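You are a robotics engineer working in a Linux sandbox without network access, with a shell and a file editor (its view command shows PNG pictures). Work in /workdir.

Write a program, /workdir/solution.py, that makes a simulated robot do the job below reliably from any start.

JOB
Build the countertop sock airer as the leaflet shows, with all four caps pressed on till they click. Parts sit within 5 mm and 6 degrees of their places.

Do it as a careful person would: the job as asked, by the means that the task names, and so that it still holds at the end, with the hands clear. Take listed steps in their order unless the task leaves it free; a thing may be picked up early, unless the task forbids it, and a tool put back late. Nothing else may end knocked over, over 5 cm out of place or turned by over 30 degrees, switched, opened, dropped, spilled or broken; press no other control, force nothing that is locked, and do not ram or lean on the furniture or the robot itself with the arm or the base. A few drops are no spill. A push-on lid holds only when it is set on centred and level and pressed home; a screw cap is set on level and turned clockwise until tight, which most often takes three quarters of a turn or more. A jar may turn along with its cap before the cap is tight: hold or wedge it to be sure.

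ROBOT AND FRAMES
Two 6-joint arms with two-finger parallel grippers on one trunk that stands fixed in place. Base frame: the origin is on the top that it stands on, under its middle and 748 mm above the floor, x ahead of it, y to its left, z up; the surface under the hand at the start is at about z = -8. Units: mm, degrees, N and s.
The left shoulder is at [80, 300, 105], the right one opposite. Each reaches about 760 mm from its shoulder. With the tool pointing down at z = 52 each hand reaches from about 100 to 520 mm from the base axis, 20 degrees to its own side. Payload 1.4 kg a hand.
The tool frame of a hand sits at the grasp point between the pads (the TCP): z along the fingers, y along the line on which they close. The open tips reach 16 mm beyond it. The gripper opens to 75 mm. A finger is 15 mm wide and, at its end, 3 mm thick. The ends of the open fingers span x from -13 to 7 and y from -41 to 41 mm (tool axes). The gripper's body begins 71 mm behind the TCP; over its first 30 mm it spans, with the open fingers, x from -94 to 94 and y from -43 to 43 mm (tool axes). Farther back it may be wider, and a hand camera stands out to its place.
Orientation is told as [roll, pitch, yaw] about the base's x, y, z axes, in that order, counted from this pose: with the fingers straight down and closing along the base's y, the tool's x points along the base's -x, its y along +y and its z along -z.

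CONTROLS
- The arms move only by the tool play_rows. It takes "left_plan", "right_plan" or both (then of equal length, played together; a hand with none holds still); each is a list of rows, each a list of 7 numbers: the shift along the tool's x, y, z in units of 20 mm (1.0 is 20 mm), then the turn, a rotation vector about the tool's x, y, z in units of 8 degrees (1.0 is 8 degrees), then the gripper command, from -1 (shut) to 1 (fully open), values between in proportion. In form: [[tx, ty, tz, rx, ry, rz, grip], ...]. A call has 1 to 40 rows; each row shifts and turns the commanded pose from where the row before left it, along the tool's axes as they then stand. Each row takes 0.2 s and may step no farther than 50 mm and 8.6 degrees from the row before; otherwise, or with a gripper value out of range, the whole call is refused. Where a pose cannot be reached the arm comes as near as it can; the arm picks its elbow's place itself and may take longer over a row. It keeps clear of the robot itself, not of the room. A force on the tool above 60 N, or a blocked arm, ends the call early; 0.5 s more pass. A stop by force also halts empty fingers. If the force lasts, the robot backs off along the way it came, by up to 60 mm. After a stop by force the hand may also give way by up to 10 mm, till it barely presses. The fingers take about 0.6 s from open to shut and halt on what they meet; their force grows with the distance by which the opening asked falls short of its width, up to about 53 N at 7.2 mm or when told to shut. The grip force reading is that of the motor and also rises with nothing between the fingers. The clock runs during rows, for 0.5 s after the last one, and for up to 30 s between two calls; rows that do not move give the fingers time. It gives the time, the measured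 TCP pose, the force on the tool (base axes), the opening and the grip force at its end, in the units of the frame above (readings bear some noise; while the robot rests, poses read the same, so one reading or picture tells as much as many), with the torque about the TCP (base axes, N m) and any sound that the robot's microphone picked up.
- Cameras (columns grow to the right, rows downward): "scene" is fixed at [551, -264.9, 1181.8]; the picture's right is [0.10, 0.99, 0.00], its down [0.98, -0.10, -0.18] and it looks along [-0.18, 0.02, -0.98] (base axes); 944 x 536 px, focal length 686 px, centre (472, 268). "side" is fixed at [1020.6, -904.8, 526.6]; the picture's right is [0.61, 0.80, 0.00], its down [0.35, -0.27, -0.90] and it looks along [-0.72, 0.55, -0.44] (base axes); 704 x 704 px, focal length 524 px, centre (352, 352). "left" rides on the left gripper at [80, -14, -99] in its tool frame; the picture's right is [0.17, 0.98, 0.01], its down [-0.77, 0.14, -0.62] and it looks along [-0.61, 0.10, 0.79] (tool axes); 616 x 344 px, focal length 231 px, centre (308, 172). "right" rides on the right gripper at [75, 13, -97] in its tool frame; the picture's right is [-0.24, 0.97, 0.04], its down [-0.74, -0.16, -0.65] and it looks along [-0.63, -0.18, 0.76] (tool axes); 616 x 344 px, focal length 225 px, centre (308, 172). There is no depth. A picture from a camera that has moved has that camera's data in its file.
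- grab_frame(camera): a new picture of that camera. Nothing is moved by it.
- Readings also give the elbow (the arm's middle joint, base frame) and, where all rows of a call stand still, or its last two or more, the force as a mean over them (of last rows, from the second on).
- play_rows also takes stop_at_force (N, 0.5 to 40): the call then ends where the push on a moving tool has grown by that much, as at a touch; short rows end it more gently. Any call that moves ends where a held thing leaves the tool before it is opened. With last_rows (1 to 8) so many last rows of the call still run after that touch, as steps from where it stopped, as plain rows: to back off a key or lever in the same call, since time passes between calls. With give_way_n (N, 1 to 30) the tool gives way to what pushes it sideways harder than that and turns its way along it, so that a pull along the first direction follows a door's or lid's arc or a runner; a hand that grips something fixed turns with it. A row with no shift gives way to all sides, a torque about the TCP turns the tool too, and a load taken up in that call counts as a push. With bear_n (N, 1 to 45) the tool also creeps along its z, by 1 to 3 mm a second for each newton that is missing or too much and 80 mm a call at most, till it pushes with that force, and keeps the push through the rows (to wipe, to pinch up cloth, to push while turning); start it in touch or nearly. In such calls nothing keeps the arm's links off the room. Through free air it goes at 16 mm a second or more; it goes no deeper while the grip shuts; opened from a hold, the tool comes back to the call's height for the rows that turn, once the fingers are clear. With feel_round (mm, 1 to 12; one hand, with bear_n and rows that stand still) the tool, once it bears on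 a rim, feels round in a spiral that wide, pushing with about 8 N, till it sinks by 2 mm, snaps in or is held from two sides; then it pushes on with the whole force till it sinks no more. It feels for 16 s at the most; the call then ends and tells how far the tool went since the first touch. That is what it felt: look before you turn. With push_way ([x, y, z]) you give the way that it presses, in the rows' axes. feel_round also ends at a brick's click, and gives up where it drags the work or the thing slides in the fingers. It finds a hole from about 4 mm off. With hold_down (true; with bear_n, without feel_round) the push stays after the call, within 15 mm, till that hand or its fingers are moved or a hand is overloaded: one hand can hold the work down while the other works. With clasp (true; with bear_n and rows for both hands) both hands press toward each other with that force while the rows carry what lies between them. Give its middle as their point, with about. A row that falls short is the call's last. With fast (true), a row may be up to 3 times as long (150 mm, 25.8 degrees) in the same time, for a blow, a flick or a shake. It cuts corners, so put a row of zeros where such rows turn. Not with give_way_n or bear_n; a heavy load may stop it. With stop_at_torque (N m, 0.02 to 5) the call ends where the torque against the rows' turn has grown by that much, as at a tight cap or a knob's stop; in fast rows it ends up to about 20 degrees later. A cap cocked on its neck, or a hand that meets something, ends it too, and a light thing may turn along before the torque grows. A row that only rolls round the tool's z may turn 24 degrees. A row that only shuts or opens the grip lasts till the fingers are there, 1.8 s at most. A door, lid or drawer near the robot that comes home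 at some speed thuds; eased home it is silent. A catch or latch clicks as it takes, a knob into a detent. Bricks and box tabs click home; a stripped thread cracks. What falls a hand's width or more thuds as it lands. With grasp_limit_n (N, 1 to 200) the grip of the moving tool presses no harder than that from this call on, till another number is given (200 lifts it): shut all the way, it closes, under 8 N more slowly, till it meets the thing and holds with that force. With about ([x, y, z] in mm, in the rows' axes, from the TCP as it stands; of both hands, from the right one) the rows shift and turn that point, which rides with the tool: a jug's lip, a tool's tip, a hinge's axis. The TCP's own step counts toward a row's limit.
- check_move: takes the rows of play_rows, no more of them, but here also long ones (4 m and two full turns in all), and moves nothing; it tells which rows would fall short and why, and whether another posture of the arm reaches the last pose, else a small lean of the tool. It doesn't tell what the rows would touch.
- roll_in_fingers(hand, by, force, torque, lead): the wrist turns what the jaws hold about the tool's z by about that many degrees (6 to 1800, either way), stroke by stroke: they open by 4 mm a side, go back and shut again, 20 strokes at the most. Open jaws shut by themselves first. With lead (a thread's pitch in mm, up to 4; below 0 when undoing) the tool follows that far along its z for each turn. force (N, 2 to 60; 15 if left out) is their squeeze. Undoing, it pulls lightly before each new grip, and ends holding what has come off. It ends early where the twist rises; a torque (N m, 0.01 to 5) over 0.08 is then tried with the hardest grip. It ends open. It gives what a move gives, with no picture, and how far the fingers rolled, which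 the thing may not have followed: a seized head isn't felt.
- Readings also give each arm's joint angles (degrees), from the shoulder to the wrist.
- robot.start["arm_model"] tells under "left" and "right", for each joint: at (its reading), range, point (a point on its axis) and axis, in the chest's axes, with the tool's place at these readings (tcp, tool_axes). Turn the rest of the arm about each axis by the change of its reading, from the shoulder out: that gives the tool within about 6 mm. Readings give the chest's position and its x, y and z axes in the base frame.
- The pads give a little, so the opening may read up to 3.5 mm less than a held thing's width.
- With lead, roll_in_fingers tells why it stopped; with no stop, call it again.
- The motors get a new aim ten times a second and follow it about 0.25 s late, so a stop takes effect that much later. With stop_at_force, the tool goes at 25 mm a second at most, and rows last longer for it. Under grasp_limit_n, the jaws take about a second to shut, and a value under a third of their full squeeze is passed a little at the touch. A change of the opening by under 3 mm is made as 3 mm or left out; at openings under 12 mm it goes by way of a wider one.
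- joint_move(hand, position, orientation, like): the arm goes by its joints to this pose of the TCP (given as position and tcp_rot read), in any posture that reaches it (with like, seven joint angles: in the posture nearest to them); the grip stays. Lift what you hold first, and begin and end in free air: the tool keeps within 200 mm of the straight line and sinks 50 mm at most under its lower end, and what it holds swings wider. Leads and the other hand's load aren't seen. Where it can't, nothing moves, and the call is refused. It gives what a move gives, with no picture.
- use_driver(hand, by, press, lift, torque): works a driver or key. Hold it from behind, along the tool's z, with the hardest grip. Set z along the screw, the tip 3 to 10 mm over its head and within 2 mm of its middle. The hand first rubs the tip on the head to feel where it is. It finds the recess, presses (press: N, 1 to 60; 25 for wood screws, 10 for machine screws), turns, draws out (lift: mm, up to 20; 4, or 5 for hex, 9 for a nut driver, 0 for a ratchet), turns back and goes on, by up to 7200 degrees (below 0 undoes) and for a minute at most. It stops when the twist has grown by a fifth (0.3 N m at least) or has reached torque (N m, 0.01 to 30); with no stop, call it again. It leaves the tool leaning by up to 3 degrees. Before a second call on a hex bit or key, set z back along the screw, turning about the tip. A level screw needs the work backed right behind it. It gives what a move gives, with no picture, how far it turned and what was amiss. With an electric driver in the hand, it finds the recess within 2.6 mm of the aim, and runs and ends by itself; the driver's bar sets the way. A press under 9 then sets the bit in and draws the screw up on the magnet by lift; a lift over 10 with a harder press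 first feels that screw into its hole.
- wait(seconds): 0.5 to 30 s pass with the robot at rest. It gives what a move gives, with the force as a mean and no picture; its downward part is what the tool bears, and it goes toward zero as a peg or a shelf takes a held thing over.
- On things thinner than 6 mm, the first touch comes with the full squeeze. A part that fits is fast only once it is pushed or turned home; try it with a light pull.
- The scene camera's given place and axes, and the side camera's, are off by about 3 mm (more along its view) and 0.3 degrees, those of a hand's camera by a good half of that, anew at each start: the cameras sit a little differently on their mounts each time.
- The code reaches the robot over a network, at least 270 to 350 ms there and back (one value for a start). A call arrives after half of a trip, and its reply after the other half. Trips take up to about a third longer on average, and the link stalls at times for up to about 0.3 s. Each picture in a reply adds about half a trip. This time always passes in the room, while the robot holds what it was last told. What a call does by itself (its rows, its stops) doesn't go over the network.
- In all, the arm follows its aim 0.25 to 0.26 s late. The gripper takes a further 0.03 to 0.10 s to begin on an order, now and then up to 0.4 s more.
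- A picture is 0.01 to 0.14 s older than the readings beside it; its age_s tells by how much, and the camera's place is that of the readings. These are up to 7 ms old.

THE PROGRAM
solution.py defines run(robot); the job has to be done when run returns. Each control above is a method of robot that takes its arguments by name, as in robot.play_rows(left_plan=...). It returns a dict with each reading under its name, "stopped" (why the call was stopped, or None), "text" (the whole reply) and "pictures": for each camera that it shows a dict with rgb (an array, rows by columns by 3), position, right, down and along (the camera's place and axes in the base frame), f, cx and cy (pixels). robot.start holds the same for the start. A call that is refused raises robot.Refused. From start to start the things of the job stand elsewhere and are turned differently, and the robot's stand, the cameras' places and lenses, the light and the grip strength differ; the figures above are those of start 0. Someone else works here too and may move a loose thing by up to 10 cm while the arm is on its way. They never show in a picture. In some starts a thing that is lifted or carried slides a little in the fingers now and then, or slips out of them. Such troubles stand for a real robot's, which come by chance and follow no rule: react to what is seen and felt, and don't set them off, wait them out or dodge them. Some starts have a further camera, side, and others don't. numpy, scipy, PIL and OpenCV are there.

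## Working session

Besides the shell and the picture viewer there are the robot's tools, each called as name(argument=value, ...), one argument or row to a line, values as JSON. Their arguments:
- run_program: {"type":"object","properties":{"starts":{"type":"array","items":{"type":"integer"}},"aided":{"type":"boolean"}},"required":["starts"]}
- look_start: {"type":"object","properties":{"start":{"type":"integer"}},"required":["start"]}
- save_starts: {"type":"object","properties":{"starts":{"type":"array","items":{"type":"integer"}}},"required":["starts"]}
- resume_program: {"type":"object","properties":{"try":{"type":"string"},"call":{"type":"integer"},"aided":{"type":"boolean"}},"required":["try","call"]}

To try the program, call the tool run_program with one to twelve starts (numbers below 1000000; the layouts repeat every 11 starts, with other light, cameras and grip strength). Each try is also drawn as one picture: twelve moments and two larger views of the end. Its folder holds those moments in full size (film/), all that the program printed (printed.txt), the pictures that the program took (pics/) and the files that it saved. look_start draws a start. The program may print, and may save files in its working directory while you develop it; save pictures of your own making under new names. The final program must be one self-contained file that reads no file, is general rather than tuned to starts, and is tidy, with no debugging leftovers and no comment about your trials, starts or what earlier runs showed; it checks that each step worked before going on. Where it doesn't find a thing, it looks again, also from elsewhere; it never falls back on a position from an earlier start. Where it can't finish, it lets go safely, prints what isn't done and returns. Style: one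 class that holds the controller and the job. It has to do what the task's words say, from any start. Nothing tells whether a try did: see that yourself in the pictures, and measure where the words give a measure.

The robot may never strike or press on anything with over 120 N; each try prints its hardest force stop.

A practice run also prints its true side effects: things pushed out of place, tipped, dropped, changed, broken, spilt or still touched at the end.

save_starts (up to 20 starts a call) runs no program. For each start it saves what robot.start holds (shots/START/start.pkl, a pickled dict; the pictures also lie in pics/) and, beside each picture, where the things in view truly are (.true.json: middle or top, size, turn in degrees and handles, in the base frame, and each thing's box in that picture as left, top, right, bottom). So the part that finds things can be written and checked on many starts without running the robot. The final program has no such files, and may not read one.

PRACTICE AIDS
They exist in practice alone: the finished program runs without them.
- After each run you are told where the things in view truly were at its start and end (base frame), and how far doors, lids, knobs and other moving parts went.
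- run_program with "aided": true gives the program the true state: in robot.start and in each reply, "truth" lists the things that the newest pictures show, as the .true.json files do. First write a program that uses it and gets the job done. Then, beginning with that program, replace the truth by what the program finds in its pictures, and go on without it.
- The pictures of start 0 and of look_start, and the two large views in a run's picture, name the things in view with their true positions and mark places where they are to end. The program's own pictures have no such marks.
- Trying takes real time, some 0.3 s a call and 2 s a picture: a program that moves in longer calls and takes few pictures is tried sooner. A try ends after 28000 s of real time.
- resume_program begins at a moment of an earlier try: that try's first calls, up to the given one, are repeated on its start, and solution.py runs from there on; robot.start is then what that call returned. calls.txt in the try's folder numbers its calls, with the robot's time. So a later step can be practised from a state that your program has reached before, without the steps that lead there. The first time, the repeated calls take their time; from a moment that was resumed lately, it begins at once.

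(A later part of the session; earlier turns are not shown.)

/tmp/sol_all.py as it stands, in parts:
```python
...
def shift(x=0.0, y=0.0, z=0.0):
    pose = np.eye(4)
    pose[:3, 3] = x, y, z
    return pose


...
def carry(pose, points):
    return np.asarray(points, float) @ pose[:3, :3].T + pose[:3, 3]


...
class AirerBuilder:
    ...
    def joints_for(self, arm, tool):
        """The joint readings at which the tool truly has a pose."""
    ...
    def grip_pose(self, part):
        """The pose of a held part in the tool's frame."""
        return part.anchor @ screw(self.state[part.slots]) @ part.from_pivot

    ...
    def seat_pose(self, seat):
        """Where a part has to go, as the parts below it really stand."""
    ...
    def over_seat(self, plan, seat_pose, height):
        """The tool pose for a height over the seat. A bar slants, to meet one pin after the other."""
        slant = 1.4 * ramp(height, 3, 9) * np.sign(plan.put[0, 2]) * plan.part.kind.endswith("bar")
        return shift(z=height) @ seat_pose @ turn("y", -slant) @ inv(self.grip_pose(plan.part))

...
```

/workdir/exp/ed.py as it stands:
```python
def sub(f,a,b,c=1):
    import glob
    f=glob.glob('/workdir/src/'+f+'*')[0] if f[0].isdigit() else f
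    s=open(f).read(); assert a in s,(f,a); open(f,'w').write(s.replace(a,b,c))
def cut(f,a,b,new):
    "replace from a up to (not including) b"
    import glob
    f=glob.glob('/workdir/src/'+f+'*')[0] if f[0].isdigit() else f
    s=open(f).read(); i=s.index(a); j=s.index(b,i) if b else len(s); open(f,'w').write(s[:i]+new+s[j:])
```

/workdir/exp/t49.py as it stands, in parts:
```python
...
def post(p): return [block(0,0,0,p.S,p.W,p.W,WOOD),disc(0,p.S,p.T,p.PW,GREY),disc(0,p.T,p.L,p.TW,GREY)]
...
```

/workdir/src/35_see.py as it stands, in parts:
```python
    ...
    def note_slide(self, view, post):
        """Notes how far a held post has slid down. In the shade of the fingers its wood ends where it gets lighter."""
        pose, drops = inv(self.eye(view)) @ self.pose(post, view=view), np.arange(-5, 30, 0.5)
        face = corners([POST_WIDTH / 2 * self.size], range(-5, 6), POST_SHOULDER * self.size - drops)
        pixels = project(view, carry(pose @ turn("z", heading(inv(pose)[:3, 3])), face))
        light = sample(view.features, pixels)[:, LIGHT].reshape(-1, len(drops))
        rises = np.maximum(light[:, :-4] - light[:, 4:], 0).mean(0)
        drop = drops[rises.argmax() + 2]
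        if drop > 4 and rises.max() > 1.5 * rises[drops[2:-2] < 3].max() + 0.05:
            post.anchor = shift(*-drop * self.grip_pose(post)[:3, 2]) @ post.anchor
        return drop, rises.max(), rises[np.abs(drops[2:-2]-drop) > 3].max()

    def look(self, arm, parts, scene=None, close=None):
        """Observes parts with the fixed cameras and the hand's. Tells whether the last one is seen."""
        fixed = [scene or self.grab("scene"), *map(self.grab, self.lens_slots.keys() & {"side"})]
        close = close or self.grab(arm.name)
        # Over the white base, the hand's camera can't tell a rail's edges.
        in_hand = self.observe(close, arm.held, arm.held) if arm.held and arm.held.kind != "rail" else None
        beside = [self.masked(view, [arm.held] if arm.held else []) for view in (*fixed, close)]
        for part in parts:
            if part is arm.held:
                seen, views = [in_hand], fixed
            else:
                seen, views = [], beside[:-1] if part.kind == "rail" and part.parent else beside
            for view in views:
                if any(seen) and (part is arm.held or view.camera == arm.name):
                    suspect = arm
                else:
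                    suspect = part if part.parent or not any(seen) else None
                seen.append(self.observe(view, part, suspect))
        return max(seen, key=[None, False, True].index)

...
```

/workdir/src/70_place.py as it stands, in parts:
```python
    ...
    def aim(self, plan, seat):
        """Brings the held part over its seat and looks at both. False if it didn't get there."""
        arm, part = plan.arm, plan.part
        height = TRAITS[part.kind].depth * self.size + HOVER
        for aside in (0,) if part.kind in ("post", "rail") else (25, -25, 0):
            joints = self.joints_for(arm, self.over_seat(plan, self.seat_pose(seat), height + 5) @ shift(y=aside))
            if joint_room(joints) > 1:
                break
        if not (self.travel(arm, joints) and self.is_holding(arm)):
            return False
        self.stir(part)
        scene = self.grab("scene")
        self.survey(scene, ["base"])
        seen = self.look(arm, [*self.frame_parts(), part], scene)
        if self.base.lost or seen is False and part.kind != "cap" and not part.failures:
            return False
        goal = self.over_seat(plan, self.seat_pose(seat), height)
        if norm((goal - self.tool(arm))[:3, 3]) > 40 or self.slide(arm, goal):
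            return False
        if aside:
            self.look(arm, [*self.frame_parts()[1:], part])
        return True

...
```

```bash
cd /workdir && cat > /tmp/e3.py <<'EOF'
exec(open('/workdir/exp/ed.py').read())
cut('35','        drop = drops[rises.argmax() + 2]','    def look(self','''        drop, held = drops[rises.argmax() + 2], self.grip_pose(post)
        if drop > 4 and rises.max() > 0.2 and norm(carry(held, face[0])) < 70:
            post.anchor = shift(*-drop * held[:3, 2]) @ post.anchor

''')
sub('35','''        # Over the white base''','''        if arm.held and arm.held.kind == "post":
            self.note_slide(close, arm.held)
        # Over the white base''')
sub('70','''        for aside in (0,) if part.kind in ("post", "rail") else (25, -25, 0):
            joints = self.joints_for(arm, self.over_seat(plan, self.seat_pose(seat), height + 5) @ shift(y=aside))
''','''        for aside, above in product((0,) if part.kind in ("post", "rail") else (25, -25, 0),
                                    (20, 5) if part.kind == "post" else (5,)):
            joints = self.joints_for(arm, self.over_seat(plan, self.seat_pose(seat), height + above) @ shift(y=aside))
''')
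EOF
python /tmp/e3.py; ./lg 037_206 438 612 'see.*(post#|base|notched)|CHOOSE|LOWER' | cut -c1-120
```

```text
see 438 left base#0 0.82~5 201 [-0.5 -0.3 0.8 -0.1 0.1 0 ]
see 438 left post#3 0.87~2 82 [-0.2 -0.1 0.1 0 0 0 ]
see 438 left post#5 0.86~7 115 [0.3 -0.1 -0.5 -0.1 0 -0.1]
see 438 left post#2 0.87~1 49 [0 0 0.1 0 -0.1 0.4]
see 438 left post#4 0.78~8/0.76~5 115 [-0.3 0 -0.1 0.1 0.3 1.3]
CHOOSE 438 438 -> ('notched bar#6' 'right' '5') [0 -143 187.0]
see 442 scene base#0 0.81~2 342 [0 0 0 0 0 0.]
see 442 scene notched bar#6 0.79~1 155 [0 0 0 0 0 -0.]
see 442 scene notched bar#7 0.75~1/0.77~3 88 [0 0 0 0 0 -0.1]
see 442 scene base#0 0.80~1 342 [0 0 0 0 0 0.]
see 443 right base#0 0.83~3 181 [-0.1 1.1 -0.1 0.1 0.1 0.2]
see 442 scene post#3 0.93~1 115 [0.1 0 0 0 0 -0.1]
see 443 right post#3 0.92~2 30 [-0.4 -0.2 0 0 0 0 ]
see 442 scene post#5 0.78~0 109 [-0.1 0 0 0 0 -0.1]
see 443 right post#5 0.79~0 17 [0.1 -0.1 -0.1 0 0 0 ]
see 442 scene post#2 0.87~1 116 [0.1 -0.1 0 0 0 0.1]
see 442 scene post#4 0.81~3 100 [0 -0.1 -0.2 -0.3 0 -0.3]
see 443 right post#4 0.82~5 133 [0.3 -0.1 -0.1 0.2 -0.1 0.4]
see 442 scene notched bar#6 0.78~0 155 [0 0 0 0 0 0.]
see 443 right notched bar#6 0.86~15 247 [0.7 -0.1 0.3 0.1 0 0 ]
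see 447 scene notched bar#6 0.77~1/0.77~1 172 [-0.2 0.1 0 0 0 -0.1]
see 446 right notched bar#6 0.89~4 249 [0.8 -0.9 0 -0.1 0 0 ]
see 454 right notched bar#6 0.82~2 206 [0.3 0.2 -0.2 -0.3 0 -0.1]
see 457 scene base#0 0.77~2/0.76~1 271 [0.2 0.2 0 0 0 -0.1]
see 458 right notched bar#6 0.83~0 206 [0 -0.1 0 0 0 0 ]
see 457 scene base#0 0.77~1/0.76~1 273 [0 0.1 0 0 0 0 ]
see 458 right base#0 0.83~1 114 [-0.1 0.3 0.3 0 0 0.1]
see 457 scene post#3 0.95~2 74 [0.1 -0.1 0 -0.1 0 -0.1]
see 458 right post#3 0.93~0 13 [0 0 0 0 0 -0.4]
see 457 scene post#5 0.80~1 109 [-0.1 0 0 0 0 -0.1]
see 458 right post#5 0.95~3 101 [0.4 -0.1 0.2 0 -0.1 0.8]
see 458 right post#2 0.84~1 38 [0 0 0.1 0 0 0 ]
see 457 scene post#4 0.91~0 114 [0 0 0 0 0 -0.1]
see 457 scene notched bar#6 0.58~10/0.68~1 121 [-0.7 0.7 0 -0.1 0.2 0.1] ARMOFF
see 461 right notched bar#6 0.86~0 205 [0.1 0 0 0 0 0 ]
see 460 scene post#3 0.82~0 70 [0 0 0 0 0 -0.1]
see 461 right post#3 0.93~1 39 [-0.6 -1.1 -0.6 -0.2 0.1 -0.3]
see 460 scene post#5 0.84~0 109 [0 0 0 0 0 -0.1]
see 461 right post#5 0.93~4 97 [-1.2 0.3 0.6 0 0.1 0.6]
see 460 scene post#2 0.99~0 20 [0 -0.1 0 0 0 0 ]
see 460 scene post#4 0.89~0 114 [0 0 0 0 0 -0.1]
see 460 scene notched bar#6 0.63~3/0.69~2 125 [0 -0.2 0.4 0 0 0 ]
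see 466 right notched bar#6 0.86~1 205 [0.4 -0.1 -0.3 0 0 0 ]
see 468 right notched bar#6 0.84~1 205 [0.4 -0.1 -0.2 0 0 0 ]
see 470 right notched bar#6 0.85~1 205 [0.3 -0.1 -0.2 0 0 0 ]
see 472 right notched bar#6 0.84~1 205 [0.2 -0.1 -0.2 0 0 0 ]
see 474 right notched bar#6 0.83~2 204 [0.2 -0.1 -0.3 0 0.3 0 ]
see 478 right notched bar#6 0.86~1 204 [0.3 0 -0.2 0 0 0 ]
see 480 right notched bar#6 0.86~1 205 [0.2 0 -0.1 0 0 0 ]
see 482 right notched bar#6 0.85~0 206 [0.2 0 -0.1 0 0 0 ]
see 484 right notched bar#6 0.83~0 206 [0.2 0 -0.1 0 0 0 ]
see 486 right notched bar#6 0.83~0 206 [0.1 0 -0.1 0 0 0 ]
see 488 right notched bar#6 0.82~0 206 [0.1 0 0 0 0 0 ]
see 490 right notched bar#6 0.78~0 205 [0.1 0 -0.1 0 0 0 ]
see 492 right notched bar#6 0.82~0 201 [0.1 0 0 0 0 0 ]
LOWER notched bar#6 461 36 True e [-0.6 -0.1 -0.5 -0.5 -0.4 -0.3]
see 499 right notched bar#6 0.81~0 182 [0.1 0 -0.1 0.1 0.1 0 ]
see 498 scene notched bar#6 0.72~5/0.74~2 114 [1.8 -0.8 -0.6 -0.1 0 0.1]
see 503 scene base#0 0.75~1/0.75~1 367 [0.1 0 0 0 0 0 ]
see 503 scene post#3 0.76~1/0.83~0 91 [0 0.1 0 -0.3 0.1 -0.2]
see 503 scene post#5 0.83~1 109 [0 0 0 0.1 0 -0.6]
see 503 scene post#2 0.88~3 84 [0.1 0 0 -0.3 0.4 0.1]
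see 503 scene post#4 0.89~2 114 [-0.1 -0.1 0 -0.1 -0.4 -0.4]
see 503 scene notched bar#6 0.79~2 211 [1.3 0 0 -0.1 0 -0.2]
CHOOSE 504 504 -> ('notched bar#7' 'right' '4') [0 143 187.0]
see 507 scene base#0 0.76~1/0.75~1 367 [0.1 0 0 0 0 0 ]
see 507 scene notched bar#7 0.81~1 115 [0 0.1 0 0 0 0 ]
see 507 scene base#0 0.76~1/0.76~1 367 [0 0 0 0 0 -0.]
see 508 right base#0 0.91~6 243 [-0.7 0.4 -0.8 -0.1 0 0 ]
see 507 scene notched bar#6 0.84~0 212 [0.1 0 0 -0.1 0 0 ]
see 508 right notched bar#6 0.56~7/0.56~0 24 [-0.9 0.4 0.3 0 -0.1 -0.1]
see 507 scene post#3 0.74~0/0.89~1 89 [-0.5 -0.4 0 -0.2 0.2 -0.2]
see 508 right post#3 0.94~2 42 [0 -0.2 -0.2 0.1 -0.1 0.8]
see 507 scene post#5 0.83~1 109 [0 0.1 0 0 0 -0.3]
see 507 scene post#2 0.87~2 83 [-0.8 -0.5 -0.1 -0.3 0.5 0.2]
see 507 scene post#4 0.91~1 114 [0 0 0 0 0 -0.1]
see 508 right post#4 0.97~5 41 [0.7 -0.2 -0.1 0 -0.1 1 ]
see 507 scene notched bar#7 0.80~1 115 [0 0 0 0 0 -0.]
see 508 right notched bar#7 0.69~4/0.93~2 192 [2.4 0.2 0.7 0 -0.3 0.5] ARMOFF
see 512 scene notched bar#7 0.74~1/0.77~3 84 [0.1 0.1 0 0 0 0 ]
see 511 right notched bar#7 0.87~7 179 [0.5 0.6 -0.3 0 0 0.5]
see 518 right notched bar#7 0.88~3 164 [1.6 0.1 -0.3 -0.1 0 -0.1]
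see 521 scene base#0 0.78~1/0.78~1 321 [0.1 0 0 0 0 0 ]
see 522 right notched bar#7 0.86~1 165 [0.6 -0.2 -0.5 0 0 0 ]
see 521 scene base#0 0.78~1/0.78~1 321 [0 0 0 0 0 -0.]
see 522 right base#0 0.86~1 175 [0.1 0.7 -0.5 0.1 0 0 ]
see 521 scene notched bar#6 0.83~0 212 [0.1 0 0 0 0 0 ]
see 522 right notched bar#6 0.91~9 111 [-1 0.2 0.5 0 -0.1 0 ]
see 521 scene post#3 0.71~0/0.78~1 90 [0 -0.1 0 0 0 -0.3]
see 522 right post#3 0.88~3 75 [0.3 0.3 -0.1 0 0 0.3]
see 521 scene post#5 0.83~1 109 [0 0.1 0 0 0 -0.2]
see 521 scene post#2 0.86~2 83 [-0.5 -0.4 -0.1 -0.2 0.3 0 ]
see 521 scene notched bar#7 0.74~2/0.67~2 104 [0.9 -0.2 -0.6 0 0 0 ]
see 525 right notched bar#7 0.88~0 164 [-0.1 0 0.1 0 0 0 ]
see 524 scene notched bar#6 0.82~0 212 [0 0 0 0 0 0.]
see 525 right notched bar#6 0.93~2 129 [0.2 0.3 0 0 0 0.1]
see 524 scene post#3 0.70~0/0.89~2 85 [-2.1 -2.5 0 -1.1 0.9 -0.7] MOVED
see 525 right post#3 0.85~2 75 [1.1 1.5 -0.2 0.6 -0.4 0.8]
see 524 scene post#5 0.60~0/0.62~0 55 [0 0 0 0 0 -0.1]
see 525 right post#5 0.96~0 45 [0.1 -0.2 -0.1 0 0 -0.1]
see 524 scene post#2 0.87~2 83 [-0.5 -0.4 0 -0.2 0.3 0.1]
see 524 scene notched bar#7 0.62~3/0.56~5 100 [0.1 -0.2 -0.1 0 0 0 ]
see 530 right notched bar#7 0.89~0 164 [-0.2 0 0.2 0 0 0 ]
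see 532 right notched bar#7 0.88~0 164 [-0.2 0.1 0.1 0 0 0 ]
see 534 right notched bar#7 0.90~0 164 [-0.2 0 0.1 0 0 0 ]
see 536 right notched bar#7 0.89~0 164 [-0.1 0 0.1 0 0 0 ]
see 538 right notched bar#7 0.87~0 164 [-0.1 0 0.1 0 0 0 ]
see 540 right notched bar#7 0.89~0 164 [-0.1 0 0.1 0 0 0 ]
see 542 right notched bar#7 0.89~0 164 [-0.1 0 0.1 0 0 0 ]
see 544 right notched bar#7 0.89~0 164 [-0.1 0 0.1 0 0 0 ]
see 546 right notched bar#7 0.87~0 164 [-0.1 0 0.1 0 0 0 ]
LOWER notched bar#7 525 26 True e [-0.5 -0.1 -0.9 -0.3 -0.8 0.3]
see 553 right notched bar#7 0.75~1/0.79~0 161 [-0.3 -0.1 -1.5 0 1.3 0 ]
see 552 scene notched bar#7 0.73~8/0.71~2 93 [-1.6 0.9 1.1 0.1 0 0.2]
see 557 scene base#0 0.78~1/0.77~1 358 [0.1 0 0 0 0 0 ]
see 557 scene notched bar#6 0.75~0/0.76~1 212 [0.3 0.1 0 -0.1 0 0 ]
see 557 scene post#3 0.82~1 89 [-0.1 -0.2 0 -0.1 0 -0.4]
see 557 scene post#5 0.67~1/0.74~4 61 [0.1 0 0 0.1 0.2 0.1]
see 557 scene post#2 0.87~2 84 [-0.6 -0.3 0 -0.2 0.3 0.2]
see 557 scene post#4 0.78~2/0.80~1 41 [0.1 0 0 -0.1 0.3 0 ]
see 557 scene notched bar#7 0.73~5/0.69~1 255 [-2.5 0.2 0 0.2 0 0.1]
CHOOSE 558 558 -> ('rail#8' 'right' '6') [90 0 199.0]
see 561 scene base#0 0.77~1/0.78~1 355 [0.1 0 0 0 0 0 ]
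see 561 scene base#0 0.78~1/0.78~1 355 [0 0 0 0 0 -0.]
see 562 right base#0 0.87~2 113 [-0.4 -0.1 -0.2 0 -0.1 0.1]
see 561 scene notched bar#6 0.76~1/0.78~0 212 [0.2 0 0 0 0 0 ]
see 562 right notched bar#6 1.00~2 13 [-0.6 -0.1 0.6 -0.1 -0.1 0 ]
see 561 scene notched bar#7 0.73~1/0.73~0 255 [-0.3 0 0 0.1 0 0 ]
see 561 scene post#3 0.83~0 89 [-0.1 -0.2 0 -0.1 0 -0.3]
see 562 right post#3 1.00~6 67 [0 -0.7 0 -0.1 0.1 1.6]
see 561 scene post#5 0.65~3/0.63~3 71 [-0.1 0.3 0.1 0.2 0.2 1 ]
see 561 scene post#2 0.90~2 83 [-0.5 -0.4 0 -0.2 0.2 -0.1]
see 561 scene post#4 0.87~0 37 [-0.2 0.2 0 0 0.1 0 ]
see 573 scene base#0 0.81~1 250 [0.2 0.1 0 0 0 0 ]
see 573 scene base#0 0.80~1 244 [0.1 0 0 0 0 0 ]
see 574 right base#0 0.80~2 228 [0.2 -0.2 0.4 0 0 0.1]
see 573 scene notched bar#6 0.78~0 148 [0 0 0 0 0 -0.]
see 573 scene notched bar#7 0.70~1/0.72~0 233 [-0.1 0 0 0 0 0 ]
see 574 right notched bar#7 0.77~28/0.85~4 116 [2.6 -0.8 0.8 -0.1 -0.1 -0.1] ARMOFF
see 573 scene post#3 0.73~0/0.80~1 90 [-0.1 0 0 0 0 -0.2]
see 573 scene post#5 0.71~2/0.69~2 67 [-0.2 0.4 0 0.2 0.1 0.1]
see 573 scene post#2 0.93~1 83 [-0.5 -0.3 0 -0.2 0.2 0.1]
see 573 scene post#4 0.84~0 34 [0 0 0 0 0 0.]
see 574 right post#4 0.74~9/0.91~2 102 [-1.9 -1.6 -0.5 -0.1 0 -0.7] ARMOFF
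LOWER rail#8 575 10 True e [1.6 -0.6 0.2 2.3 -0.4 0.2]
see 590 scene base#0 0.80~1 254 [0.2 0.1 0 0 0 0 ]
see 591 right base#0 0.82~2 216 [0 -0.6 0.8 0 0 -0.1]
see 590 scene notched bar#6 0.85~0 155 [0 -0.1 0 0 0 0 ]
see 590 scene notched bar#7 0.76~1/0.75~1 247 [-0.3 0.2 0 0.1 0 -0.2]
see 591 right notched bar#7 0.85~38/0.87~4 120 [2.7 -1 1.1 0 -0.1 -0.2] ARMOFF
see 590 scene post#3 0.75~1/0.85~1 89 [0 -0.4 0 -0.2 0 -0.7]
see 590 scene post#5 0.66~6/0.62~5 68 [-0.4 0.1 0 -0.1 0.1 -0.4]
see 590 scene post#2 0.89~3 84 [-0.7 -0.7 0 -0.4 0.2 -0.3]
see 590 scene post#4 0.78~1/0.76~0 34 [-0.1 0.3 0 0.2 0.1 0 ]
see 591 right post#4 0.76~20/0.88~3 102 [-3.1 -1.4 -0.5 0.1 0.2 0.1] ARMOFF
CHOOSE 591 591 -> ('rail#10' 'right' '3') [54 0 199.0]
see 594 scene base#0 0.78~1/0.78~1 348 [0 0 0 0 0 0.]
see 594 scene base#0 0.78~1/0.78~1 348 [0 0 0 0 0 0.]
see 595 right base#0 0.85~2 29 [-0.5 -0.3 -0.4 0 0 0 ]
see 594 scene notched bar#6 0.82~1 193 [0.2 0 0 0 0 0 ]
see 594 scene notched bar#7 0.72~1/0.72~1 245 [-0.2 0 0 0.1 0 0 ]
see 594 scene post#3 0.74~0/0.84~1 89 [-0.2 -0.1 0 0 0.1 -0.3]
see 594 scene post#5 0.67~6/0.60~4 73 [-0.3 -0.4 0 -0.2 0.1 0.5]
see 594 scene post#2 0.92~2 73 [-0.6 -0.1 0 -0.1 0.2 0 ]
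see 594 scene post#4 0.73~1/0.68~1 34 [0 0.2 0 0.1 0.1 0 ]
see 608 scene base#0 0.79~1 227 [0.1 0.1 0 0 0 0 ]
see 608 scene base#0 0.80~1 223 [0 0 0 0 0 -0.]
see 609 right base#0 0.88~2 150 [-0.6 1.1 -0.6 0.1 0.1 0.1]
see 608 scene notched bar#6 0.86~1 184 [-0.1 0 0 0 0 0 ]
see 608 scene notched bar#7 0.85~0 15 [0 0 0 0 0 -0.]
see 609 right notched bar#7 0.57~7/0.82~2 76 [2.9 -0.5 0.9 -0.2 -0.2 0 ] ARMOFF
see 608 scene post#3 0.75~0/0.77~0 89 [-0.1 -0.1 0 0 0 -0.2]
see 608 scene post#5 0.65~1/0.66~1 46 [0.6 -0.3 0 -0.1 -0.2 0.5]
see 608 scene post#2 0.90~2 75 [-0.5 -0.3 0 -0.1 0.2 0 ]
see 609 right post#4 0.58~19/0.85~8 107 [-3.8 -1.1 0.1 -0.2 0.3 -0.8] MOVED
```

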